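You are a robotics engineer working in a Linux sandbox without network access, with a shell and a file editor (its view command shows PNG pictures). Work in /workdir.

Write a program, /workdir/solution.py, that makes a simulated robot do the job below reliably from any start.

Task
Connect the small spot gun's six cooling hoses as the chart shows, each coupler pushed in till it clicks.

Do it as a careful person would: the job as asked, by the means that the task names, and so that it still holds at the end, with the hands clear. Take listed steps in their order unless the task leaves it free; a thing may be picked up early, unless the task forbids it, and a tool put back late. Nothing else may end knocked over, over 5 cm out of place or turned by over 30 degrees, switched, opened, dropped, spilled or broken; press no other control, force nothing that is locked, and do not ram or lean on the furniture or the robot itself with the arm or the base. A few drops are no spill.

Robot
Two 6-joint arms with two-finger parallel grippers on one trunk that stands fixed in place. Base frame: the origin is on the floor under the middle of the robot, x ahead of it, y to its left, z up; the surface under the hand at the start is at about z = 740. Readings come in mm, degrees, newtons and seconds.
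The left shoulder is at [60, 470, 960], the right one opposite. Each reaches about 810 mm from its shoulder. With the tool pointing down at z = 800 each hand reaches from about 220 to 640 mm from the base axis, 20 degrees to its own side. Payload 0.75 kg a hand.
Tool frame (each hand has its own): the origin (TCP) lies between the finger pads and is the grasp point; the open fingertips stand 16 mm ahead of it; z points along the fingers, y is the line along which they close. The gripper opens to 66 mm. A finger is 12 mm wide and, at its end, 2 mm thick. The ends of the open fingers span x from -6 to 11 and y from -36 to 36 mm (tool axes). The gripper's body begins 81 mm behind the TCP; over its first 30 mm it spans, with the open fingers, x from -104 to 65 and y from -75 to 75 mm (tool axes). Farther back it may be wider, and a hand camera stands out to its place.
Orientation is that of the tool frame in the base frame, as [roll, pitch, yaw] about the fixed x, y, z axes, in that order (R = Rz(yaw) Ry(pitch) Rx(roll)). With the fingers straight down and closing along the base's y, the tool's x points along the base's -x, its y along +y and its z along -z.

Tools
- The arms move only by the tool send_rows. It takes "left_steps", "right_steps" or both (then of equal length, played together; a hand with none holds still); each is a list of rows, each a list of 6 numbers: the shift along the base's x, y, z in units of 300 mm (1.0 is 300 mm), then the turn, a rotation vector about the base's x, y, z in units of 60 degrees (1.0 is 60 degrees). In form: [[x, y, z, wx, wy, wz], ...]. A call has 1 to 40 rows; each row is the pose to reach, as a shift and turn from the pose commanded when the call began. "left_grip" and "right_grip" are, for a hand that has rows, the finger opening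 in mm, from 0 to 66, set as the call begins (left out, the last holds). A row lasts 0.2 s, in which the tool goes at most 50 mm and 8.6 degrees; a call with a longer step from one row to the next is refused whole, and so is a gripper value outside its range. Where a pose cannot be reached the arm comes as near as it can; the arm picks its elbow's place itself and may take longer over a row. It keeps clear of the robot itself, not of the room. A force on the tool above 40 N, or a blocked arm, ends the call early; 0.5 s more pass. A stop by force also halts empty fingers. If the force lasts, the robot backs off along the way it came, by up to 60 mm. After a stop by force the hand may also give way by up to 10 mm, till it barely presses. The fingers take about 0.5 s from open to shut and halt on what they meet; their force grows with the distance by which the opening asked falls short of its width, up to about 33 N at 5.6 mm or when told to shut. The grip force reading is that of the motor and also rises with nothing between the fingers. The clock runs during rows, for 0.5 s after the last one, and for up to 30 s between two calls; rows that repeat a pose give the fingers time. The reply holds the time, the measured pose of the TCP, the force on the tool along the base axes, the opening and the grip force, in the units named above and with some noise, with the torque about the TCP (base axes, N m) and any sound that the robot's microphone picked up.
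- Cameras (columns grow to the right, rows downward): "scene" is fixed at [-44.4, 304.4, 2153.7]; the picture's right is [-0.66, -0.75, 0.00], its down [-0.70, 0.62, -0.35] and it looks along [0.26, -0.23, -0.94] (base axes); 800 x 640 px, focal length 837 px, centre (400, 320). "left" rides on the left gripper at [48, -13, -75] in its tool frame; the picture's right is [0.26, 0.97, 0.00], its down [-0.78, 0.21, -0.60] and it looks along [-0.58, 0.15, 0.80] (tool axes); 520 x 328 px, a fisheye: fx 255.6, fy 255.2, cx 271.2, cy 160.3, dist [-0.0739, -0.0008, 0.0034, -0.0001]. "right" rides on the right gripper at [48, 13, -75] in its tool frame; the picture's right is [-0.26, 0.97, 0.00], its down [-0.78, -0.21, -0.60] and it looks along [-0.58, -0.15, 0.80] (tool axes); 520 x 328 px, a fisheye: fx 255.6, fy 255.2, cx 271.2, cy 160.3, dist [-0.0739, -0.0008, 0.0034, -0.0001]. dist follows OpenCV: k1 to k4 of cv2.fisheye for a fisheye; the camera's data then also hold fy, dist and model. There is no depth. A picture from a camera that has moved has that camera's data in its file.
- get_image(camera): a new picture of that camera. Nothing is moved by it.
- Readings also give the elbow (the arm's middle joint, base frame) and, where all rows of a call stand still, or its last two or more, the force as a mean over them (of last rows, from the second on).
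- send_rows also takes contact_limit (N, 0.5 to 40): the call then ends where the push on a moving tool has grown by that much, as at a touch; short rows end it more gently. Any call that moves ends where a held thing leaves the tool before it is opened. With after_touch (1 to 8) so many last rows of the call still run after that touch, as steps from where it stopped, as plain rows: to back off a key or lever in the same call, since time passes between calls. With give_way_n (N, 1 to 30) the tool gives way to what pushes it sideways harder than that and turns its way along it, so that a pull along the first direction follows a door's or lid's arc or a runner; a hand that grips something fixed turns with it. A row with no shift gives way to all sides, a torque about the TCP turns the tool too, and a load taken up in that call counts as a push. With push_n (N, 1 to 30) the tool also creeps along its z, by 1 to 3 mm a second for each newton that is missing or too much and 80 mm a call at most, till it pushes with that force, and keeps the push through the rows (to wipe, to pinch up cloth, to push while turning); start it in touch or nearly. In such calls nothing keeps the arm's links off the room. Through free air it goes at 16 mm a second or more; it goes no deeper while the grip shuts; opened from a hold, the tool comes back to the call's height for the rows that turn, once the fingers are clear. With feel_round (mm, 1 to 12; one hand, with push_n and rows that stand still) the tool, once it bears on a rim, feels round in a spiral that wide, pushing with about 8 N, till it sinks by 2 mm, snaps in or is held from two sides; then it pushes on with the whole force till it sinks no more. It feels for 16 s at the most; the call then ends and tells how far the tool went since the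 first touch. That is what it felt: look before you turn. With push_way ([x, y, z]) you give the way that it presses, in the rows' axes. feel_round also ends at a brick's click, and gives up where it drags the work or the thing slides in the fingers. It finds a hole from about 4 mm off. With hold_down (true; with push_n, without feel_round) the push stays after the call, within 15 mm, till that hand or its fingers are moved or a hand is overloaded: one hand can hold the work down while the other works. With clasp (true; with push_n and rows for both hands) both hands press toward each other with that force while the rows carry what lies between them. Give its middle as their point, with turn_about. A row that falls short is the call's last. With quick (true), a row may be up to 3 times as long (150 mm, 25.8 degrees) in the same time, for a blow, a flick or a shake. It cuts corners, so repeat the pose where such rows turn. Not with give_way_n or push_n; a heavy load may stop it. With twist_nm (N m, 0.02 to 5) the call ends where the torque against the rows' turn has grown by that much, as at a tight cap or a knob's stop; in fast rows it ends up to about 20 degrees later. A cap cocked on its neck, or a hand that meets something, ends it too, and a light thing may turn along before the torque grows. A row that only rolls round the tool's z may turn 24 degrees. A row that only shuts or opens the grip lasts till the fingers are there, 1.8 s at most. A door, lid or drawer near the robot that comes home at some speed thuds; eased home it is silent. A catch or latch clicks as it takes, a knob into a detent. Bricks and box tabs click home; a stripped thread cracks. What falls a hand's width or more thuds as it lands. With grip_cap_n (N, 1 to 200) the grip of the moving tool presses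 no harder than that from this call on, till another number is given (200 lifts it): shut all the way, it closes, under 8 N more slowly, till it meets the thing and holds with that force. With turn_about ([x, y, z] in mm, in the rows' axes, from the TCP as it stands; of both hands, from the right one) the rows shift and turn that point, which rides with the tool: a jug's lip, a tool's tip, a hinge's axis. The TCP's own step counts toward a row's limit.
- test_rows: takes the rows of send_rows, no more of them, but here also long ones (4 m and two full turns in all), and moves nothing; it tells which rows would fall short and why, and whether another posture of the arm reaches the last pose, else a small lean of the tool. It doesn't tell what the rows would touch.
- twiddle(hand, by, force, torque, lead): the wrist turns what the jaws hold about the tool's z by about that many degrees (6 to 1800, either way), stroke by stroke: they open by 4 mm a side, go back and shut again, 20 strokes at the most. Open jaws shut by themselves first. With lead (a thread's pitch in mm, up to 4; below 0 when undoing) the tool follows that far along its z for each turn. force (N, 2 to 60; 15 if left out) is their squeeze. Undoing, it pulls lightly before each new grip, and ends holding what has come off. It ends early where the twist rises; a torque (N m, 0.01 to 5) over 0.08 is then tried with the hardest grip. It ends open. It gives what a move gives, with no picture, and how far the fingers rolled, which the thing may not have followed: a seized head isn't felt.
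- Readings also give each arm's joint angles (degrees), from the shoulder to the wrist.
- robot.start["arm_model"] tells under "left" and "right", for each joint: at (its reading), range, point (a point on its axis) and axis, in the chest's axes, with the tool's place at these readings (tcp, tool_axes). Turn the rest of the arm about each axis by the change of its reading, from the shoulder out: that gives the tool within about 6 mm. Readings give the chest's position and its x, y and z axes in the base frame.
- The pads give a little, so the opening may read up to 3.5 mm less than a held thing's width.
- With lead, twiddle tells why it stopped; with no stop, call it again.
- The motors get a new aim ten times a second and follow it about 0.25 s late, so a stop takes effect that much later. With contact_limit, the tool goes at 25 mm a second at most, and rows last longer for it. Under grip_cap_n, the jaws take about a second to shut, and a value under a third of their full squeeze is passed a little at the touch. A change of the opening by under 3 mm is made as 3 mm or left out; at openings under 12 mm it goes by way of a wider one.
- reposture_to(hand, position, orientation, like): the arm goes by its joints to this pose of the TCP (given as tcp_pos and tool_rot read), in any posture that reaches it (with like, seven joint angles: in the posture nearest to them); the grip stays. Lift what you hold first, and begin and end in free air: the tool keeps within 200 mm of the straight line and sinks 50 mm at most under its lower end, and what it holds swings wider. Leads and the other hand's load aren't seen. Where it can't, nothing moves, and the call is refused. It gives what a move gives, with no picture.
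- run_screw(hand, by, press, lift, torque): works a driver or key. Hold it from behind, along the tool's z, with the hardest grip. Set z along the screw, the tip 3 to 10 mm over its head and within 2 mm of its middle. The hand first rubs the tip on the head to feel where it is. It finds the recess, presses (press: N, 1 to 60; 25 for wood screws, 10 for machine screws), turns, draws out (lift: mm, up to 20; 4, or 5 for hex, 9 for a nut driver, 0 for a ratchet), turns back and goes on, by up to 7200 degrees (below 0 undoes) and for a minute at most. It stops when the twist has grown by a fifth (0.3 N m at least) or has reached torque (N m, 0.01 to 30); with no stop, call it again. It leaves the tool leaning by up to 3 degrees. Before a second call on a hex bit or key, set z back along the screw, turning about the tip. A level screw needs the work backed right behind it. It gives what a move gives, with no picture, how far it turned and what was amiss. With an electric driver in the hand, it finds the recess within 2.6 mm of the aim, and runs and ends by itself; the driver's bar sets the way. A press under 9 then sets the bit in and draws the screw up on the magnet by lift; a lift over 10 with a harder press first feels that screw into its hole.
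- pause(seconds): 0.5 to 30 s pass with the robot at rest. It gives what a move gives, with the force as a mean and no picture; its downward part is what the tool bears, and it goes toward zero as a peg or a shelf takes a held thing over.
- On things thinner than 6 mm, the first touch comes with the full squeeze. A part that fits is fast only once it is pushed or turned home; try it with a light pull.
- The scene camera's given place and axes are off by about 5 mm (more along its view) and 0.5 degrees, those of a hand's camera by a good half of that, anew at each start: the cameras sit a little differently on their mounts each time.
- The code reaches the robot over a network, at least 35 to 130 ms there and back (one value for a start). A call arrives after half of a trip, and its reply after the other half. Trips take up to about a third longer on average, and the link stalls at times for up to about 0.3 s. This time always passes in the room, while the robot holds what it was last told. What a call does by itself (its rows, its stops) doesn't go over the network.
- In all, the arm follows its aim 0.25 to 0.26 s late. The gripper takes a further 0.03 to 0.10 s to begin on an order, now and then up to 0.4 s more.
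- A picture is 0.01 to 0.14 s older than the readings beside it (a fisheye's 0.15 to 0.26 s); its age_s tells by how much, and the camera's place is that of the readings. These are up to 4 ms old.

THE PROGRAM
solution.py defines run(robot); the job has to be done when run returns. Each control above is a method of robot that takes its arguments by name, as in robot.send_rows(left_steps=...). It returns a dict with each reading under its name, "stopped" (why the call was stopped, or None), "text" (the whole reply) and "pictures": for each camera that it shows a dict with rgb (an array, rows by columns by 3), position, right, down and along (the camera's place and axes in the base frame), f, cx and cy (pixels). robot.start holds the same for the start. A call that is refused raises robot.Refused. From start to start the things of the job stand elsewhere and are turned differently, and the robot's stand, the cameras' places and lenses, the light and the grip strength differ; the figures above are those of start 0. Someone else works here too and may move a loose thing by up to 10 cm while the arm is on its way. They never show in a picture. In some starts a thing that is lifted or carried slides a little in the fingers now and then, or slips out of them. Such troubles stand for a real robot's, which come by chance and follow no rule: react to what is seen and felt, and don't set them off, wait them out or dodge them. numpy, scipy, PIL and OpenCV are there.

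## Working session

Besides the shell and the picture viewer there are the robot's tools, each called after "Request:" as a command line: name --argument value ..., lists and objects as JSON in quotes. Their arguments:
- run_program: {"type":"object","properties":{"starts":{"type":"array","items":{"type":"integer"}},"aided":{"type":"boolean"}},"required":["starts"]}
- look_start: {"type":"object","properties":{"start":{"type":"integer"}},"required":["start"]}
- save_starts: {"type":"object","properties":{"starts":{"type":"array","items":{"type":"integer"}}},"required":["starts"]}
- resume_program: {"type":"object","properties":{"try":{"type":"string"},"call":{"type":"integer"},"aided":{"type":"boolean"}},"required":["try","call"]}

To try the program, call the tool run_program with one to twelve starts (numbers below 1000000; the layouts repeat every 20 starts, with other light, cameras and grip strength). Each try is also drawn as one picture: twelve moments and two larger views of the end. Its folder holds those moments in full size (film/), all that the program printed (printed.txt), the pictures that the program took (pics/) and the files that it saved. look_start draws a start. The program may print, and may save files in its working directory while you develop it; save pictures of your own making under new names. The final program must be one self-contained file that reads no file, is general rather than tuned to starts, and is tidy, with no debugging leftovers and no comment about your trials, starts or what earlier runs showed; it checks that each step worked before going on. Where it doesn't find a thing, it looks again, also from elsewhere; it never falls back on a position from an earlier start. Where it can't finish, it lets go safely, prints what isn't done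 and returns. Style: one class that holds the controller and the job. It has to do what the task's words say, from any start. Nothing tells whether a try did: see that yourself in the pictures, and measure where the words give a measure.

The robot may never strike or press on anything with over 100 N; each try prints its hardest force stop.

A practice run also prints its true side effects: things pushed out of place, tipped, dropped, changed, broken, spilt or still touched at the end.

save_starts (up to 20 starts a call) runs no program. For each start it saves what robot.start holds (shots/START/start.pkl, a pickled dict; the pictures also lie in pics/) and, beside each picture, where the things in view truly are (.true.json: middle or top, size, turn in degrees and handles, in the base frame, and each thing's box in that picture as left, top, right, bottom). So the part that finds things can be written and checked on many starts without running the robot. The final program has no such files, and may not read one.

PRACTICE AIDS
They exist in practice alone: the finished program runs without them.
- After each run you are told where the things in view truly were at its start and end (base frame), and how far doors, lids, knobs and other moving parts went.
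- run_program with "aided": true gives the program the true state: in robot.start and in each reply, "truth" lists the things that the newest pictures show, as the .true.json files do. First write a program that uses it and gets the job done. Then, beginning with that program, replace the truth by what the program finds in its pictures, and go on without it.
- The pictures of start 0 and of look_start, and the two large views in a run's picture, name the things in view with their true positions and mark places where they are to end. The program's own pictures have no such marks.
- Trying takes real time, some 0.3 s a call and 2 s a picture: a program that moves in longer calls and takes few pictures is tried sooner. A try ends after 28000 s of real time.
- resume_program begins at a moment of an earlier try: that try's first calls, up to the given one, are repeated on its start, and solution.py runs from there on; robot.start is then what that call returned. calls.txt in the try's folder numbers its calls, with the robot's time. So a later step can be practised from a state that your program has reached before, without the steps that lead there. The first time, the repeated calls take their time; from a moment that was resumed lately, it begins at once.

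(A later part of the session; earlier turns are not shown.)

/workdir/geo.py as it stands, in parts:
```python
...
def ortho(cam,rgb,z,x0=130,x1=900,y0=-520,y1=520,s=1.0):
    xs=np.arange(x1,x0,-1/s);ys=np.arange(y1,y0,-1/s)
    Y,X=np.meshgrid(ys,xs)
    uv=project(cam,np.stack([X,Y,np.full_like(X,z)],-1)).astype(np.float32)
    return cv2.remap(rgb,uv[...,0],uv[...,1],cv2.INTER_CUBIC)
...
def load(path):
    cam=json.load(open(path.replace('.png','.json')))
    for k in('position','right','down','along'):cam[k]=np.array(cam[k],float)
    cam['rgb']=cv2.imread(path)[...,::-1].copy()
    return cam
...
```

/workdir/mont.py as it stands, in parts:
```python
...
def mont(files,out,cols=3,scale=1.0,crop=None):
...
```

Request:
resume_program --try "006_start0" --call 18

```text
start 0: the program ran to its end; ended at 87 s after 79 calls; force stops 0; side effects: gh red hose a is still touched; picture: runs/010_start0/film.png
truly, at the start (base frame, mm): blue cooling hose middle [222.0, -67.0, 745.0]; blue hose coupler middle [222.0, 183.0, 748.0], turned 0.0 degrees; blue hose coupler middle [221.0, -317.0, 748.0], turned 0.0 degrees; blue cooling hose middle [270.0, 31.0, 745.0]; blue hose coupler middle [269.0, 281.0, 748.0], turned 0.0 degrees; blue hose coupler middle [271.0, -220.0, 748.0], turned 0.0 degrees; blue cooling hose middle [326.0, -33.0, 745.0]; blue hose coupler middle [322.0, 217.0, 748.0], turned 1.0 degrees; blue hose coupler middle [330.0, -283.0, 748.0], turned 1.0 degrees; red cooling hose middle [348.0, 70.0, 745.0]; red hose coupler middle [349.0, 320.0, 748.0], turned 0.0 degrees; red hose coupler middle [348.0, -180.0, 748.0], turned 0.0 degrees; red cooling hose middle [399.0, -112.0, 747.0]; red hose coupler middle [468.0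, 127.0, 749.0], turned -110.0 degrees; red hose coupler middle [356.0, -358.0, 748.0], turned -7.0 degrees; red cooling hose middle [429.0, 132.0, 745.0]
truly, at the end (base frame, mm): blue cooling hose middle [222.0, -67.0, 745.0]; blue hose coupler middle [222.0, 183.0, 748.0], turned 0.0 degrees; blue hose coupler middle [221.0, -317.0, 748.0], turned 0.0 degrees; blue cooling hose middle [270.0, 31.0, 745.0]; blue hose coupler middle [269.0, 281.0, 748.0], turned 0.0 degrees; blue hose coupler middle [271.0, -220.0, 748.0], turned 0.0 degrees; blue cooling hose middle [324.0, -33.0, 745.0]; blue hose coupler middle [322.0, 217.0, 748.0], turned 1.0 degrees; blue hose coupler middle [330.0, -283.0, 748.0], turned 1.0 degrees; red cooling hose middle [349.0, 57.0, 764.0]; red hose coupler middle [472.0, 220.0, 802.0], turned -164.0 degrees; red hose coupler middle [348.0, -183.0, 749.0], turned -174.0 degrees; red cooling hose middle [399.0, -112.0, 747.0]; red hose coupler middle [468.0, 127.0, 749.0], turned -110.0 degrees; red cooling hose middle [429.0, 132.0, 745.0]; red hose coupler middle [422.0, 381.0, 748.0], turned -2.0 degrees
  1.8] ax [ 0.  -0.2] F [-9.3, 2.8, 6.1] e [-0.13  0.12 -0.16 -0.84 -0.57  0.57]  
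  H [ 2.6  1.7 14.4] [-54.1  -0.4  17.8] 0.58 G [490.5  95.3 798.8] [-0.8  1.1  2.2] 75.0 tip [ 1.  -2.3  2.4] axis [57.  -0.3 -0.4]
--- 0 -1.5
tip [-5.5 -1.5 -1.2] ax [0.1 0.1] F [-10.1, 7.1, 2.0] e [ 0.16 -0.27  0.12 -0.59  0.25  0.93]  
tip [-0.6  0.  -1.1] ax [0.3 0.1] F [-10.0, 7.1, 2.1] e [ 0.24 -0.33  0.3  -0.57  0.16  0.76]  
tip [ 1.1  1.2 -0.7] ax [0.2 0.2] F [-11.1, 7.5, 1.9] e [ 0.25 -0.06 -0.06 -0.28  0.29  0.38]  
tip [ 3.9 -0.3 -0.6] ax [-0.2 -0.1] F [-13.0, 7.3, 3.9] e [ 0.21  0.02  0.06 -0.52 -0.04  0.77]  
  H [ 2.6  1.6 14.8] [-53.7  -0.6  19.2] 0.61 G [490.6  95.3 798.8] [-0.8  1.   2.1] 70.0 tip [ 2.9 -0.6 -0.8] axis [57.  -0.6 -1.9]
--- 0 0
tip [-3.3  0.7  2.6] ax [0.  0.2] F [-9.6, 7.7, 1.9] e [ 0.25  0.04  0.15 -0.38 -0.23  0.82]  
tip [-1.8 -0.5 -0.1] ax [0.  0.1] F [-9.7, 7.2, 3.7] e [ 0.1  -0.04  0.17 -0.18 -0.61  0.5 ]  
tip [ 0.8  1.1 -1. ] ax [0.1 0.1] F [-9.9, 6.6, 3.2] e [ 0.09 -0.02 -0.14  0.12  0.03  0.11]  
tip [4.3 0.  0. ] ax [ 0.1 -0.1] F [-12.8, 7.8, 1.6] e [ 0.11 -0.05  0.01 -0.12 -0.18  0.26]  
  H [ 2.7  1.5 14.9] [-53.9  -0.4  18.5] 0.61 G [490.9  95.2 798.5] [-0.7  1.1  2.4] 68.0 tip [ 3.6 -0.2 -0.2] axis [57.  -0.4 -1. ]
tip [ 5.2 -0.3 -0.1] ax [-0.1 -0.3] F [-14.7, 8.7, 3.9] e [ 0.11  0.08 -0.12 -0.66 -0.28  0.78]  
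tip [ 6.7 -0.3 -0.3] ax [-0.  -0.2] F [-16.5, 10.1, 7.5] e [ 0.09  0.12 -0.18 -1.11 -0.45  1.16]  
tip [ 7.8 -0.3 -0.2] ax [ 0.1 -0.1] F [-15.7, 7.9, 6.8] e [ 0.01  0.22 -0.36 -1.22 -0.33  1.05]  
tip [10.4 -0.2 -0.2] ax [-0.1 -0. ] F [-19.7, 10.5, 7.0] e [-0.05  0.12 -0.22 -1.07 -0.49  0.9 ]  
tip [10.8 -0.5 -1. ] ax [-0.1 -0.1] F [-23.9, 11.6, 7.3] e [-0.31  0.1  -0.36 -0.67 -0.63  0.62]  
tip [11.1 -0.8 -1.7] ax [ 0.2 -0.6] F [-28.0, 13.7, 8.0] e [-0.35 -0.03 -0.26 -1.49 -1.35  0.98]  
tip [12.1 -0.8 -1.8] ax [ 0.4 -0.3] F [-11.4, -0.4, 5.3] e [-0.5  -1.31 -0.28 -1.83 -1.38  0.78]  
tip [12.2 -0.9 -1.9] ax [ 0.  -0.3] F [-14.9, 0.9, 0.5] e [-0.68 -1.59 -0.48 -2.03 -1.37  0.59]  
tip [12.4 -0.8 -1.8] ax [-0.4 -0.4] F [-23.8, 6.3, -3.7] e [-0.81 -1.77 -0.61 -2.39 -1.42  1.11]  
tip [14.4 -0.9 -0.7] ax [-0.3  0.2] F [-22.4, 5.3, -3.2] e [-1.01 -1.84 -0.75 -1.88 -1.26  0.99]  
tip [16.2 -0.8 -0.9] ax [-0.2 -0. ] F [-27.7, 7.8, 5.4] e [-1.14 -0.25 -0.7  -1.61 -0.91  0.81]  ['heard: snap']
  H [ 2.3  1.8 15.5] [-54.8  -1.8  15.6] 0.56 G [492.7  95.  798.5] [-0.9  1.1  2.6] 27.0 tip [14.7 -1.2  0.6] axis [56.9 -2.4  2.1]
```

```bash
cd /workdir; head -48 $(ls -d runs/* | tail -1)/printed.txt
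```

```text
  H [ 2.1  1.8 15.6] [-54.3   0.2  17.5] 0.75 G [491.1  96.9 798.6] [-0.8  1.   2.4] 95.0 tip [-29.1  -0.4   6. ] axis [56.9 -2.3  3.3]
tip [-15.1   0.8  -6.2] ax [-0.3 -0.8] F [-10.6, 7.3, 2.1] e [ 0.11  0.25 -0.22 -0.81  0.36  1.11]  
tip [-10.4   0.8  -1.1] ax [ 0.2 -0.2] F [-1.8, 1.3, -8.6] e [ 0.01 -2.01  0.05 -0.78 -0.23  0.96]  
  H [ 2.5  1.7 15. ] [-54.2   0.3  17.6] 0.67 G [490.8  95.5 798.9] [-0.8  1.1  2.6] 84.0 tip [-10.2   2.1  -1.1] axis [57.   0.2 -0.3]
--- 2.5 0
tip [-4.1  1.6  1.4] ax [0.2 0.1] F [-11.1, 7.7, 2.5] e [-0.13  0.    0.17 -0.06 -0.24 -0.03]  
tip [-1.6  2.6  0.2] ax [-0.2 -0. ] F [-11.2, 5.9, 3.5] e [-0.1   0.03  0.13 -0.1  -0.72  0.25]  
tip [ 1.9  4.4 -0.3] ax [-0.1 -0.1] F [-10.3, 6.7, 2.9] e [ 0.2   0.1  -0.04 -0.36 -0.18  0.79]  
tip [ 2.2  2.8 -2. ] ax [ 0.2 -0.5] F [-16.6, 9.3, 4.6] e [ 0.12 -0.01 -0.11 -0.94 -0.4   0.97]  
  H [ 2.3  1.8 15.2] [-54.2  -0.2  17.7] 0.64 G [493.   95.5 798.1] [-0.7  1.1  2.6] 24.0 tip [ 0.1  2.8 -1.4] axis [57.  -0.3 -0.5]
--- -2.5 0
tip [-5.1 -1.8  2.1] ax [-0.1  0.1] F [-10.0, 8.0, 1.5] e [ 0.16 -0.16  0.02 -0.39 -0.04  0.89]  
tip [-2.  -3.3  1.5] ax [0.1 0.3] F [-11.6, 8.0, 2.1] e [-0.03  0.01 -0.1  -0.09  0.06  0.37]  
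tip [ 1.8 -2.9 -0.8] ax [ 0. -0.] F [-11.4, 7.8, 1.6] e [-0.01 -0.2   0.06 -0.17  0.06  0.46]  
tip [ 1.7 -3.2 -1.2] ax [ 0.  -0.4] F [-15.9, 9.1, 3.4] e [-0.23 -0.21 -0.02 -0.52 -0.26  0.51]  
  H [ 2.2  1.7 15. ] [-54.2  -0.2  17.5] 0.66 G [490.5  95.4 798.6] [-0.8  1.   2.1] 78.0 tip [ 1.3 -3.3 -0.6] axis [57.  -0.  -0.4]
--- 0 2.5
tip [-5.3  0.2  2.4] ax [ 0.1 -0.1] F [-10.3, 8.0, 2.0] e [ 0.26  0.27 -0.45 -0.71  0.43  0.97]  
tip [-1.5 -0.7  3.2] ax [ 0.2 -0.1] F [-10.8, 6.2, 2.6] e [ 0.09  0.11  0.06 -0.68 -0.28  0.72]  
tip [ 1.8 -0.5  3.1] ax [-0.1  0.2] F [-9.7, 5.2, 4.2] e [ 0.1   0.21 -0.06 -0.53 -0.45  0.78]  
tip [ 1.8 -0.6  2.5] ax [-0.3 -0.2] F [-13.6, 7.4, 1.3] e [-0.04  0.48 -0.46 -0.94  0.04  1.22]  
  H [ 2.5  1.4 15.1] [-54.2   0.   17.6] 0.61 G [490.4  95.3 798.9] [-0.8  1.   2.2] 71.0 tip [ 1.4 -0.8  2.6] axis [57.  -0.2 -0.2]
--- 0 -2.5
tip [-3.2  0.1 -1. ] ax [0.1 0.3] F [-9.1, 5.8, 5.3] e [ 0.45  0.07  0.16 -0.66 -0.42  1.26]  
tip [-1.5  0.4 -2.2] ax [0.2 0.1] F [-9.6, 5.5, 2.0] e [ 0.48  0.13  0.05 -0.64 -0.    1.1 ]  
tip [ 1.3 -0.1 -3.1] ax [0.1 0.1] F [-10.8, 6.6, 2.1] e [ 0.46  0.08 -0.04 -0.58  0.21  0.93]  
tip [ 2.  -0.4 -3. ] ax [ 0.1 -0.1] F [-12.8, 7.6, 2.3] e [ 0.23  0.22 -0.34 -0.6   0.18  0.62]  
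  H [ 2.3  1.7 15.1] [-53.8  -0.3  18.9] 0.6 G [490.6  95.4 798.6] [-0.9  1.1  2.1] 72.0 tip [ 1.2 -0.6 -3.2] axis [57.   0.1 -1.5]
--- 1.5 0
tip [-5.2 -0.6  1.6] ax [-0.2  0.3] F [-10.6, 7.5, 2.3] e [ 0.29  0.27 -0.22 -0.24  0.06  0.75]  
tip [-0.9  0.7 -0.5] ax [-0.1  0.1] F [-9.2, 6.5, 2.1] e [ 0.35  0.1  -0.09 -0.3   0.2   0.92]  
tip [ 1.3  0.6 -0.3] ax [-0.1  0.1] F [-11.4, 7.4, 2.9] e [ 0.28  0.08 -0.13 -0.3   0.36  0.93]  
tip [3.3 0.8 0.2] ax [ 0.2 -0.2] F [-12.4, 6.3, 2.2] e [ 0.2   0.12 -0.06 -0.67  0.08  0.95]  
  H [ 2.6  1.7 14.6] [-54.2  -0.3  17.6] 0.61 G [490.6  95.3 798.8] [-0.7  1.   2.4] 69.0 tip [2.9 0.6 0.5] axis [57.  -0.3 -0.3]
--- -1.5 0
tip [-5.  -1.1  0.4] ax [0.  0.2] F [-10.9, 7.2, 3.2] e [ 0.34  0.12 -0.18 -0.26  0.1   0.79]  
tip [-1.  -1.6  0.5] ax [-0.   0.2] F [-10.4, 7.9, 1.2] e [ 0.38  0.14 -0.19 -0.22  0.26  0.81]  
tip [ 1.5 -2.7  0.4] ax [0.  0.1] F [-11.3, 8.6, 1.3] e [ 0.23  0.1  -0.01 -0.17  0.12  0.64]  
tip [ 1.5 -3.1 -1.7] ax [-0.2 -0.2] F [-15.3, 7.8, 3.1] e [-0.06  0.07 -0.29 -0.34  0.23  0.63]  
  H [ 2.4  1.8 14.5] [-54.1  -0.3  18. ] 0.6 G [490.6  95.4 798.8] [-0.8  1.1  2.3] 78.0 tip [ 0.9 -3.2 -1.2] axis [57.  -0.5 -0.6]
--- 0 1.5
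tip [-4.6 -0.2  3.9] ax [-0.3  0.2] F [-10.1, 6.3, 2.5] e [ 0.21 -0.05 -0.22 -0.66  0.28  1.03]  
tip [-1.5  1.4  1.9] ax [0.2 0.2] F [-10.9, 6.5, 2.4] e [ 0.29  0.06 -0.49 -0.18  0.47  0.62]  
tip [ 1.6 -1.3  2.5] ax [ 0.2 -0.1] F [-11.0, 8.1, 1.4] e [ 0.13 -0.08  0.06 -0.35 -0.18  0.51]  
tip [ 1.8 -2.2  1.8] ax [ 0.  -0.2] F [-9.3, 2.8, 6.1] e [-0.13  0.12 -0.16 -0.84 -0.57  0.57]  
  H [ 2.6  1.7 14.4] [-54.1  -0.4  17.8] 0.58 G [490.5  95.3 798.8] [-0.8  1.1  2.2] 75.0 tip [ 1.  -2.3  2.4] axis [57.  -0.3 -0.4]
--- 0 -1.5
tip [-5.5 -1.5 -1.2] ax [0.1 0.1] F [-10.1, 7.1, 2.0] e [ 0.16 -0.27  0.12 -0.59  0.25  0.93]  
```

```bash
cd /workdir; ls; cat vis.py; cat kin.py; cat dev.py; cat geo.py
```

```text
__pycache__
ba.py
ba2.py
dbg.py
dev.py
fr.py
fr2.py
fr3.py
geo.py
kin.py
mont.py
obs.pkl
pics
plot.py
runs
shots
solution.py
start0
t1.py
t2.py
t3.py
t4.py
v
vis.py
import numpy as np, cv2
from scipy.spatial.transform import Rotation as Rot
EX, EY, EZ = np.eye(3)

# coupler: (from, to, radius, surface) along its axis, 0 at the middle of the body
NONE, TINT, BRASS, STEEL = range(4)
COUPLER = [(-31, -25, 4.5, TINT), (-25, -15, 5.6, STEEL), (-15, 7, 8.5, TINT), (7, 14, 8.5, BRASS),
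           (14, 15, 8.2, TINT), (15, 29, 4.0, BRASS)]
SOCKET_Y = dict(A=166, B=130, **{str(i + 1): -36 * i for i in range(6)}, C=-245, D=-281, E=-374, F=-410)
SOCKET_COLOUR = {n: 'blue' if n in '123ACE' else 'red' for n in SOCKET_Y}
BORE_RADIUS, LABEL_DEPTH = 4.9, 7.5
CHANNELS = {'red': (1, -2, .3), 'blue': (-.7, -.6, 1), 'brass': (.2, .8, -1)}


def unit(v):
    return v / np.maximum(np.linalg.norm(v, axis=-1, keepdims=True), 1e-12)


def turn(rotvec):
    return Rot.from_rotvec(rotvec, degrees=True).as_matrix()


def pose(position=(0, 0, 0), rotation=np.eye(3)):
    T = np.eye(4)
    T[:3, :3], T[:3, 3] = rotation, position
    return T


def apply(T, points):
    return np.asarray(points, float) @ T[:3, :3].T + T[:3, 3]


def camera_pose(pic):
    axes = np.column_stack([pic['right'], pic['down'], pic['along']])
    return pose(pic['position'], Rot.from_matrix(axes).as_matrix())


def to_pixels(pic, points):
    x, y, z = np.moveaxis(points, -1, 0)
    if pic.get('model') == 'fisheye':
        r = np.maximum(np.hypot(x, y), 1e-9)
        t = np.arctan2(r, z)
        s = t * np.polyval([*pic['dist'][::-1], 1], t * t) / r
    else:
        s = 1 / np.maximum(z, 1e-6)
    return np.stack([pic['f'] * x * s + pic['cx'], pic.get('fy', pic['f']) * y * s + pic['cy']], -1)


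def sample(image, uv):
    flat = np.ascontiguousarray(uv, np.float32).reshape(-1, 2)
    n = len(flat)
    flat = np.concatenate([flat, np.zeros((-n % 512 + 512, 2), np.float32)]).reshape(-1, 512, 2)
    out = cv2.remap(image, flat, None, cv2.INTER_LINEAR, borderMode=cv2.BORDER_REPLICATE)
    return out.reshape((-1,) + image.shape[2:])[:n].reshape(uv.shape[:-1] + image.shape[2:])


def channel(pic, name, blur=0.7):
    key = ('channel', name, blur)
    if key not in pic:
        image = pic['rgb'].astype(np.float32) @ np.float32(CHANNELS[name])
        pic[key] = cv2.GaussianBlur(image, (0, 0), blur)
    return pic[key]


def coupler_surface(eye, targets):
    """What the rays from eye through targets meet; the coupler lies along x."""
    d = targets - eye
    a = np.maximum((d[:, 1:] ** 2).sum(1), 1e-12)
    b = d[:, 1:] @ eye[1:]
    dx = np.where(abs(d[:, 0]) < 1e-9, 1e-9, d[:, 0])
    nearest, kind = np.full(len(d), np.inf), np.full(len(d), NONE)
    for s0, s1, radius, surface in COUPLER:
        disc = b * b - a * (eye[1:] @ eye[1:] - radius ** 2)
        root = np.sqrt(np.maximum(disc, 0))
        t0, t1 = (s0 - eye[0]) / dx, (s1 - eye[0]) / dx
        enter = np.maximum((-b - root) / a, np.minimum(t0, t1))
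        leave = np.minimum((-b + root) / a, np.maximum(t0, t1))
        hit = (disc > 0) & (enter < leave) & (enter < nearest)
        nearest[hit], kind[hit] = enter[hit], surface
    return kind


def coupler_edges(eye, colour):
    """Visible outline of a coupler: points, points just inside, channel names."""
    distance = np.hypot(eye[1], eye[2])
    facing = np.arctan2(eye[2], eye[1])
    points, along = [], []
    for s0, s1, radius, _ in COUPLER[1:]:
        for side in (-1, 1):
            phi = facing + side * np.arccos(min(radius / distance, 1))
            for s in np.arange(s0 + 1, s1 - .5, 1.5):
                points.append([s, radius * np.cos(phi), radius * np.sin(phi)])
                along.append(EX)
    for s, radius in ((-25, 4.5), (-25, 5.6), (-15, 5.6), (-15, 8.5), (7, 8.5), (14, 8.5), (28.5, 3.8)):
        for phi in facing + np.linspace(-np.pi, np.pi, int(radius * 4.5), endpoint=False):
            points.append([s, radius * np.cos(phi), radius * np.sin(phi)])
            along.append([0, -np.sin(phi), np.cos(phi)])
    points, along = np.array(points), np.array(along, float)
    across = unit(np.cross(along, points - eye))
    near = [coupler_surface(eye, points + k * across) for k in (-.9, -.15, .15, .9)]
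    clean = (near[0] == near[1]) & (near[2] == near[3])
    tint = (near[2] == TINT) * 1 - (near[1] == TINT)
    brass = (near[2] == BRASS) * 1 - (near[1] == BRASS)
    sign = np.where(tint != 0, tint, brass)
    keep = clean & (sign != 0)
    names = np.where(tint != 0, colour, 'brass')
    return points[keep], along[keep], (across * sign[:, None])[keep], names[keep]


def socket_edges(names):
    """Outline of the bores and labels in the gun's frame."""
    points, along, inward, kinds = [], [], [], []
    for name in names:
        centre = SOCKET_Y[name] * EY
        for phi in np.linspace(0, 2 * np.pi, 20, endpoint=False):
            out = np.array([0, np.cos(phi), np.sin(phi)])
            points.append(centre + BORE_RADIUS * out)
            inward.append(out)
            kinds.append('brass')
        for out, run, half, length in ((EY, EZ, 12, 8), (-EY, EZ, 12, 8), (EZ, EY, 10, 10), (-EZ, EY, 10, 10)):
            for k in np.linspace(-length, length, 7):
                points.append(centre + [LABEL_DEPTH, 0, 25.2] + out * half + run * k)
                inward.append(-out)
                kinds.append(SOCKET_COLOUR[name])
    inward = np.array(inward)
    return np.array(points), np.cross(EX, inward), inward, np.array(kinds)


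def edge_pixels(pic, T, edges):
    """Pixels of the edge points and the picture's normals there, toward the brighter side."""
    points, along, bright, _ = edges
    uv = to_pixels(pic, apply(T, points))
    tangent = unit(to_pixels(pic, apply(T, points + .1 * along)) - uv)
    normal = tangent[:, ::-1] * [1, -1]
    side = ((to_pixels(pic, apply(T, points + .1 * bright)) - uv) * normal).sum(1)
    return uv, normal * np.sign(side)[:, None]


def edge_steps(pic, names, uv, normal, blur=0.7, gap=1.0):
    """Rise of each edge's channel across the edge; uv is (..., edges, 2)."""
    steps = np.zeros(uv.shape[:-1], np.float32)
    for name in set(names):
        m = names == name
        image, at, n = channel(pic, name, blur), uv[..., m, :], gap * normal[m]
        steps[..., m] = sample(image, at + n) - sample(image, at - n)
    height, width = pic['rgb'].shape[:2]
    return steps * ((uv > 1) & (uv < [width - 2, height - 2])).all(-1)


def fit_edges(pic, T, edges_at, prior, sigma, reaches=(5, 3, 2, 1.5, 1.5), pivot=np.zeros(3), hidden=None):
    """Refine a thing's pose T in the camera's frame; sigma holds it near prior (own axes; mm, degrees)."""
    def moved(T, x):
        R = turn(x[3:])
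        return T @ pose(x[:3] + pivot - R @ pivot, R)

    for reach in reaches:
        edges = edges_at(T)
        uv, normal = edge_pixels(pic, T, edges)
        offsets = np.arange(-reach - .5, reach + .6, .25)
        steps = edge_steps(pic, edges[3], uv + offsets[:, None, None] * normal, normal)
        k = steps.argmax(0)
        i, inner = np.arange(len(uv)), np.clip(k, 1, len(offsets) - 2)
        a, b, c = steps[inner - 1, i], steps[inner, i], steps[inner + 1, i]
        found = offsets[inner] + .25 * np.clip((a - c) / np.minimum(2 * (a - 2 * b + c), -1e-3), -.5, .5)
        weight = np.clip((b - 6) / 14, 0, 1) * (k == inner)
        if hidden is not None:
            weight *= ~hidden(uv)
        J = np.column_stack([((to_pixels(pic, apply(moved(T, .01 * e), edges[0])) - uv) * normal).sum(1) / .01
                             for e in np.eye(6)])
        D = np.linalg.inv(prior) @ T
        off = np.r_[apply(D, pivot) - pivot, Rot.from_matrix(D[:3, :3]).as_rotvec(degrees=True)]
        x = np.zeros(6)
        for scale in (reach, reach / 2, reach / 3, reach / 3):
            w = weight / (1 + ((found - J @ x) / scale) ** 2) ** 2
            H = J.T @ (J * w[:, None]) + np.diag(1 / np.square(sigma))
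            x = np.linalg.solve(H, J.T @ (w * found) - off / np.square(sigma))
        T = moved(T, x)
    good = weight * (abs(found - J @ x) < .8)
    return T, good, np.linalg.inv(H), edges


def coupler_pose(centre, axis):
    axis = unit(np.asarray(axis, float))
    side = unit(np.cross(EZ, axis))
    return pose(centre, np.column_stack([axis, side, np.cross(axis, side)]))


def best_shift(pic, T, edges, shifts, blur=1.5):
    """Scores of the outline for each shift of the thing (own axes)."""
    _, normal = edge_pixels(pic, T, edges)
    uv = to_pixels(pic, apply(T, edges[0] + shifts[:, None]))
    return np.clip(edge_steps(pic, edges[3], uv, normal, blur, blur) / 25, -1, 1).sum(1)


def lattice(*axes):
    return np.stack(np.meshgrid(*axes, indexing='ij'), -1).reshape(-1, len(axes))


def span(reach, step):
    n = int(round(reach / step))
    return np.arange(-n, n + 1) * step


def fit_gun(pic, T, reach, sigma):
    """Pose of the gun in the camera's frame, from a guess T that is off by up to reach mm."""
    eye = np.linalg.inv(T)[:3, 3]
    names = [n for n, y in SOCKET_Y.items() if abs(y - eye[1]) < 1.2 * abs(eye[0])]
    edges = socket_edges(names)
    pivot = np.array([0, eye[1], 0])
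    sparse = tuple(e[::3] for e in edges)
    shifts = lattice(span(reach * .7, 4), span(reach, 1.5), span(reach, 1.5))
    shift = shifts[best_shift(pic, T, sparse, shifts, 2.0).argmax()]
    return fit_edges(pic, T @ pose(shift), lambda T: edges, T, sigma, (6, 4, 3, 2, 1.5, 1.5), pivot)
import numpy as np
from scipy.spatial.transform import Rotation as Rot
def rot(axis,deg): return Rot.from_rotvec(np.asarray(axis,float)*np.radians(deg)).as_matrix()
X,Y,Z=np.eye(3)
class Arm:
    def __init__(s,start,h):
        m=start['arm_model'][h];keep=[0,1,3,4,5,6]
        o=np.array(start['chest position'])
        s.q0=np.array(m['at'])[keep];s.lim=np.array(m['range'])[keep]
        s.pt=np.array(m['point'])[keep]+o;s.ax=np.array(m['axis'])[keep];s.ax/=np.linalg.norm(s.ax,axis=1)[:,None]
        s.p0=np.array(m['tcp'])+o;s.R0=Rot.from_matrix(np.array(m['tool_axes']).T).as_matrix()
    def fk(s,q,jac=False):
        R=np.eye(3);t=np.zeros(3);A=[];P=[]
        for a,p,d in zip(s.ax,s.pt,q-s.q0):
            A.append(R@a);P.append(R@p+t)
            Q=rot(a,d);t=t+R@(p-Q@p);R=R@Q
        p=R@s.p0+t;R=R@s.R0
        if not jac:return p,R
        A=np.array(A);return p,R,np.vstack([np.cross(A,p-np.array(P)).T*np.pi/180,A.T])
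    def ik(s,p,R,q):
        q=q.copy()
        for _ in range(20):
            p1,R1,J=s.fk(q,True)
            e=np.r_[p-p1,Rot.from_matrix(R@R1.T).as_rotvec(degrees=True)]
            d=np.linalg.solve(J,e);q+=d*min(1,20/max(abs(d).max(),1e-9))
            if abs(d).max()<1e-4:break
        return q
import numpy as np, time, os, pickle
from vis import *
from kin import Arm
np.set_printoptions(precision=1,suppress=True,linewidth=200)
inv=np.linalg.inv
DOWN=np.diag([-1.,1,-1])
def tool(p,yaw,tilt,roll=0):
    return pose(p,turn(EZ*yaw)@turn(EX*roll)@turn(-EY*tilt)@DOWN)
def rv(R): return Rot.from_matrix(R[:3,:3]).as_rotvec(degrees=True)
BAND=np.array([.14,1.0,.33,.1,.22,.1])
class C:
    def __init__(s,robot):
        s.r=robot; s.last=robot.start; s.log=[]
        s.cmd={h:s.now(h) for h in('left','right')}
        s.arm={h:Arm(robot.start,h) for h in s.cmd}
        s.dirn={h:np.zeros(6) for h in s.cmd}
    def now(s,h): return pose(s.last[h+'_tcp_pos'],Rot.from_euler('xyz',s.last[h+'_tool_rot'],degrees=True).as_matrix())
    def q(s,h): return np.array(s.last[h+'_joint angles'])[[0,1,3,4,5,6]]
    def ik(s,h,T): return s.arm[h].ik(T[:3,3],T[:3,:3],s.q(h))
    def fk(s,h,q): return pose(*s.arm[h].fk(q))
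    def rows(s,paths,grip={},quiet=False,**kw):
        a={}
        for h,P in paths.items():
            T0=s.cmd[h]
            a[h+'_steps']=[np.r_[(T[:3,3]-T0[:3,3])/300,rv(T@inv(T0))/60].tolist() for T in P]
            if h in grip:a[h+'_grip']=grip[h]
            qc=s.ik(h,T0)
            for T in P:
                qn=s.arm[h].ik(T[:3,3],T[:3,:3],qc);s.dirn[h]=np.clip(s.dirn[h]+(qn-qc)/BAND,-1,1);qc=qn
            s.cmd[h]=P[-1]
        s.last=r=s.r.send_rows(**a,**kw)
        for h in paths:
            if 'commanded pose is now the measured' in r['text']: s.cmd[h]=s.now(h)
        s.log.append((dict(s.cmd),list(paths),{k:v for k,v in r.items() if k!='pictures'}))
        if quiet:return r
        print('t',r['t'],r['stopped'],[l for l in r['text'].split('\n') if not l.startswith(('left_','right_','left j','right j','chest','t:'))])
        for h in paths:
            print(' ',h,s.cmd[h][:3,3],'err',s.now(h)[:3,3]-s.cmd[h][:3,3],rv(s.now(h)@inv(s.cmd[h])),r[h+'_ft_force'],r[h+'_width'],r[h+'_finger_force'])
        return r
    def move(s,goals,grip={},step=35,hold=1,**kw):
        n=1
        for h,T in goals.items():
            n=max(n,int(np.ceil(np.linalg.norm(T[:3,3]-s.cmd[h][:3,3])/step)),int(np.ceil(np.linalg.norm(rv(T@inv(s.cmd[h])))/7)))
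        P={}
        for h,T in goals.items():
            T0=s.cmd[h];w=rv(T@inv(T0))
            P[h]=[pose(T0[:3,3]+(T-T0)[:3,3]*k,turn(w*k)@T0[:3,:3]) for k in np.minimum(1,np.arange(1,n+hold+1)/n)]
        return s.rows(P,grip,**kw)
    def step(s,h,T,gain=1,**kw):
        dq=(s.ik(h,T)-s.ik(h,s.now(h)))*gain
        slack=(np.sign(dq)-s.dirn[h])*BAND*np.clip(abs(dq)/.1,0,1)
        return s.move({h:s.fk(h,s.ik(h,s.cmd[h])+dq+slack)},quiet=True,**kw)
    def nudge(s,h,T,tol=.5,n=5):
        for i in range(n): s.step(h,T)
    def go(s,h,T,**kw): s.move({h:T},**kw)
    def pic(s,c):
        return s.r.get_image(camera=c)['pictures'][c]
    def save(s): pickle.dump((s.r.start['arm_model'],s.log),open('log.pkl','wb'))
def fit_c(pic,W,col,reach,sigma):
    Cm=camera_pose(pic);T=inv(Cm)@W
    ea=lambda T:coupler_edges(inv(T)[:3,3],col)
    sh=lattice(span(reach,1.5),span(reach,1.5),span(reach*.6,3))
    T1=T@pose(sh[best_shift(pic,T,ea(T),sh).argmax()])
    T,good,cov,edges=fit_edges(pic,T1,ea,T,np.array(sigma))
    return Cm@T,good.mean()
import numpy as np, cv2
def project(cam,P):
    P=np.asarray(P,float)
    d=P-np.asarray(cam['position'])
    x=d@np.asarray(cam['right']);y=d@np.asarray(cam['down']);z=d@np.asarray(cam['along'])
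    if cam.get('model')=='fisheye':
        r=np.hypot(x,y);th=np.arctan2(r,z);k=cam['dist']
        td=th*(1+k[0]*th**2+k[1]*th**4+k[2]*th**6+k[3]*th**8)
        s=td/np.maximum(r,1e-9)
        return np.stack([cam['f']*x*s+cam['cx'],cam['fy']*y*s+cam['cy']],-1)
    return np.stack([cam['f']*x/z+cam['cx'],cam['f']*y/z+cam['cy']],-1)
def ortho(cam,rgb,z,x0=130,x1=900,y0=-520,y1=520,s=1.0):
    xs=np.arange(x1,x0,-1/s);ys=np.arange(y1,y0,-1/s)
    Y,X=np.meshgrid(ys,xs)
    uv=project(cam,np.stack([X,Y,np.full_like(X,z)],-1)).astype(np.float32)
    return cv2.remap(rgb,uv[...,0],uv[...,1],cv2.INTER_CUBIC)
import json
def load(path):
    cam=json.load(open(path.replace('.png','.json')))
    for k in('position','right','down','along'):cam[k]=np.array(cam[k],float)
    cam['rgb']=cv2.imread(path)[...,::-1].copy()
    return cam
def rays(cam,uv):
    uv=np.asarray(uv,float)
    x=(uv[...,0]-cam['cx'])/cam['f'];y=(uv[...,1]-cam['cy'])/cam.get('fy',cam['f'])
    if cam.get('model')=='fisheye':
        td=np.hypot(x,y);th=td.copy();k=cam['dist']
        for _ in range(8):
            th=td/(1+k[0]*th**2+k[1]*th**4+k[2]*th**6+k[3]*th**8)
        s=np.sin(th)/np.maximum(td,1e-9)
        d=np.stack([x*s,y*s,np.cos(th)],-1)
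    else:
        d=np.stack([x,y,np.ones_like(x)],-1);d/=np.linalg.norm(d,axis=-1,keepdims=True)
    return d@np.array([cam['right'],cam['down'],cam['along']])
def face(cam,x,y0,y1,z0,z1,s=3):
    ys=np.arange(y1,y0,-1/s);zs=np.arange(z1,z0,-1/s)
    Y,Z=np.meshgrid(ys,zs)
    uv=project(cam,np.stack([np.full_like(Y,x),Y,Z],-1)).astype(np.float32)
    return cv2.remap(cam['rgb'],uv[...,0],uv[...,1],cv2.INTER_CUBIC)
```

```bash
cd /workdir; cat solution.py; cat dbg.py mont.py; ls runs; ls runs/010*; cat shots/0/pics/000_scene.true.json | head -80
```

```text
import sys;sys.path.insert(0,'/workdir')
from dev import *
def run(robot):
    c=C(robot);h='left';tilt=20
    H=inv(c.now(h))@coupler_pose(apply(c.now(h),[1.8,1.8,16.1]),c.now(h)[:3,:3]@[-54.3,.2,17.4])
    G=pose([488,92,799],turn(np.array([-.8,.8,2.3])))
    def look(reach,keep=False):
        nonlocal H,G
        pic=c.pic(h);Cm=camera_pose(pic)
        W,g=fit_c(pic,c.now(h)@H,'red',2,[10,10,10,.01,10,6]);H1=inv(c.now(h))@W
        T,good,cov,edges=fit_gun(pic,inv(Cm)@G,reach,np.array([5,5,5,1,1,1]));G1=Cm@T
        S=G1@pose(EY*SOCKET_Y['B']);rel=inv(S)@W
        print('  H',H1[:3,3],H1[:3,0]*57,round(g,2),'G',G1[:3,3],rv(G1),good.sum().round(),'tip',apply(rel,[29,0,0]),'axis',rel[:3,0]*57)
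        if not keep:H,G=H1,G1
        return S,W
    S,W=look(9)
    def goal(x,y,z):
        W=c.now(h)@H;w=np.cross(W[:3,0],S[:3,0])*57.3
        return pose(apply(S,[x-29,y,z]),turn(w)@W[:3,:3])@inv(H)
    def show():
        rel=inv(S)@c.now(h)@H;r=c.last
        print('tip',apply(rel,[29,0,0]),'ax',rel[1:3,0]*57,'F',r[h+'_ft_force'],'e',np.array2string(c.ik(h,c.cmd[h])-c.ik(h,c.now(h)),precision=2),r['stopped'] or '',[l for l in r['text'].split('\n') if 'heard' in l] or '')
    c.step(h,goal(-14,0,0));show();c.step(h,goal(-10,0,0));show()
    S,W=look(3);T0=goal(0,0,0)
    for y,z in((2.5,0),(-2.5,0),(0,2.5),(0,-2.5),(1.5,0),(-1.5,0),(0,1.5),(0,-1.5),(0,0)):
        print('---',y,z)
        at=lambda x:pose(S[:3,:3]@[x,y,z])@T0
        for x in(-12,-7,-4,-1,2,5):
            c.step(h,at(x),gain=1 if x<-5 else .85)
            if x>-5:show()
        look(2,True)
    x0=5
    for i in range(14):
        x0=apply(inv(S)@c.now(h)@H,[29,0,0])[0]
        r=c.step(h,at(x0+3),gain=.8);show()
        if r['stopped'] or 'heard' in r['text']:break
    look(2)
    c.save()
from vis import *
from geo import load,rays
from mont import mont
np.set_printoptions(precision=2,suppress=True,linewidth=200)
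def draw(pic,T,edges,good=None,S=4,pad=25,im=None,crop=True):
    uv=to_pixels(pic,apply(T,edges[0]))
    if im is None: im=cv2.resize(pic['rgb'][...,::-1],None,fx=S,fy=S,interpolation=cv2.INTER_CUBIC)
    for i,p in enumerate(uv):
        if abs(p).max()<3000: cv2.circle(im,tuple(((p+.5)*S-.5).round().astype(int)),1,(0,255,0) if good is None or good[i]>.3 else (255,0,255),-1)
    if not crop:return im
    a=np.maximum((uv.min(0)-pad)*S,0).astype(int);b=((uv.max(0)+pad)*S).astype(int)
    return im[a[1]:b[1],a[0]:b[0]].copy()
import sys,cv2,numpy as np,os
def mont(files,out,cols=3,scale=1.0,crop=None):
    ims=[]
    for f in files:
        im=cv2.imread(f) if isinstance(f,str) else f
        if crop: im=im[crop[1]:crop[3],crop[0]:crop[2]]
        im=cv2.resize(im,None,fx=scale,fy=scale,interpolation=cv2.INTER_CUBIC if scale>1 else cv2.INTER_AREA)
        if isinstance(f,str): cv2.putText(im,os.path.basename(f)[:-4],(3,14),0,0.5,(0,255,255),1)
        ims.append(im)
    H=max(i.shape[0] for i in ims);W=max(i.shape[1] for i in ims)
    rows=(len(ims)+cols-1)//cols
    M=np.zeros((rows*H,cols*W,3),np.uint8)
    for k,im in enumerate(ims):
        M[k//cols*H:k//cols*H+im.shape[0],k%cols*W:k%cols*W+im.shape[1]]=im
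    cv2.imwrite(out,M)
if __name__=='__main__':
    a=sys.argv[1:]
    crop=None
    if ',' in a[2]: crop=[int(v) for v in a.pop(2).split(',')]
    mont(a[2:],'/workdir/v/m.png',int(a[0]),float(a[1]),crop)
002_start0
003_start0
004_start1
005_start0
006_start0
007_start0
008_start1
009_start0
010_start0
calls.txt
film
film.png
log.pkl
pics
printed.txt
solution.py
{"time_s": 0.0, "things": [{"name": "blue cooling hose", "centre": [222.0, -67.0, 745.0], "corners": [[221.0, -292.0, 748.0], [222.0, 158.0, 748.0], [222.0, 158.0, 748.0], [221.0, -292.0, 748.0]], "top_z": 748.0, "box": [369, 288, 558, 452]}, {"name": "blue hose coupler", "centre": [222.0, 183.0, 748.0], "size": [17.0, 17.0, 54.0], "yaw": 0.0, "tilt": 90, "foot_top_z": [740.0, 757.0], "box": [344, 448, 372, 473]}, {"name": "blue hose coupler", "centre": [221.0, -317.0, 748.0], "size": [17.0, 17.0, 54.0], "yaw": 0.0, "tilt": 90, "foot_top_z": [740.0, 757.0], "box": [554, 270, 578, 292]}, {"name": "blue cooling hose", "centre": [270.0, 31.0, 745.0], "corners": [[271.0, -195.0, 748.0], [269.0, 256.0, 748.0], [269.0, 256.0, 748.0], [271.0, -195.0, 748.0]], "top_z": 748.0, "box": [306, 302, 500, 469]}, {"name": "blue hose coupler", "centre": [269.0, 281.0, 748.0], "size": [17.0, 17.0, 54.0], "yaw": 0.0, "tilt": 90, "foot_top_z": [740.0, 757.0], "box": [282, 465, 310, 490]}, {"name": "blue hose coupler", "centre": [271.0, -220.0, 748.0], "size": [17.0, 17.0, 54.0], "yaw": 0.0, "tilt": 90, "foot_top_z": [740.0, 757.0], "box": [496, 283, 521, 306]}, {"name": "blue cooling hose", "centre": [326.0, -33.0, 745.0], "corners": [[329.0, -258.0, 748.0], [323.0, 192.0, 748.0], [323.0, 192.0, 748.0], [329.0, -258.0, 748.0]], "top_z": 748.0, "box": [316, 258, 503, 421]}, {"name": "blue hose coupler", "centre": [322.0, 217.0, 748.0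], "size": [17.0, 17.0, 54.0], "yaw": 1.0, "tilt": 90, "foot_top_z": [740.0, 757.0], "box": [291, 417, 318, 442]}, {"name": "blue hose coupler", "centre": [330.0, -283.0, 748.0], "size": [17.0, 17.0, 54.0], "yaw": 1.0, "tilt": 90, "foot_top_z": [740.0, 757.0], "box": [499, 241, 523, 262]}, {"name": "red cooling hose", "centre": [348.0, 70.0, 745.0], "corners": [[348.0, -155.0, 748.0], [349.0, 295.0, 748.0], [349.0, 295.0, 748.0], [348.0, -155.0, 748.0]], "top_z": 748.0, "box": [288, 286, 455, 428]}, {"name": "red hose coupler", "centre": [349.0, 320.0, 748.0], "size": [17.0, 17.0, 54.0], "yaw": 0.0, "tilt": 90, "foot_top_z": [740.0, 757.0]}, {"name": "red hose coupler", "centre": [348.0, -180.0, 748.0], "size": [17.0, 17.0, 54.0], "yaw": 0.0, "tilt": 90, "foot_top_z": [740.0, 757.0], "box": [451, 268, 476, 289]}, {"name": "red cooling hose", "centre": [399.0, -112.0, 747.0], "corners": [[459.0, 104.0, 751.0], [459.0, 104.0, 751.0], [360.0, -333.0, 748.0], [360.0, -333.0, 748.0]], "top_z": 752.0, "box": [350, 223, 520, 317]}, {"name": "red hose coupler", "centre": [468.0, 127.0, 749.0], "size": [17.0, 17.0, 54.0], "yaw": -110.0, "tilt": 86, "foot_top_z": [739.0, 759.0]}, {"name": "red hose coupler", "centre": [356.0, -358.0, 748.0], "size": [17.0, 17.0, 54.0], "yaw": -7.0, "tilt": 90, "foot_top_z": [740.0, 757.0], "box": [517, 209, 543, 227]}, {"name": "red cooling hose", "centre": [429.0, 132.0, 745.0], "corners": [[450.0, -92.0, 748.0], [421.0, 356.0, 748.0], [421.0, 356.0, 748.0], [450.0, -92.0, 748.0]], "top_z": 748.0, "box": [205, 268, 392, 441]}]}
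```

```bash
cd /workdir; cat > t5.py <<'E'
from geo import *
from mont import mont
ims=[]
for s in range(20):
    p=load(f'shots/{s}/pics/000_scene.png')
    o=ortho(p,p['rgb'],748,150,720,-520,520,0.6)[...,::-1].copy()
    cv2.putText(o,str(s),(3,18),0,.7,(0,255,255),2)
    ims.append(o)
mont(ims[:10],'v/a.png',3,1);mont(ims[10:],'v/b.png',3,1)
E
python3 t5.py
```

```text
(no output)
```

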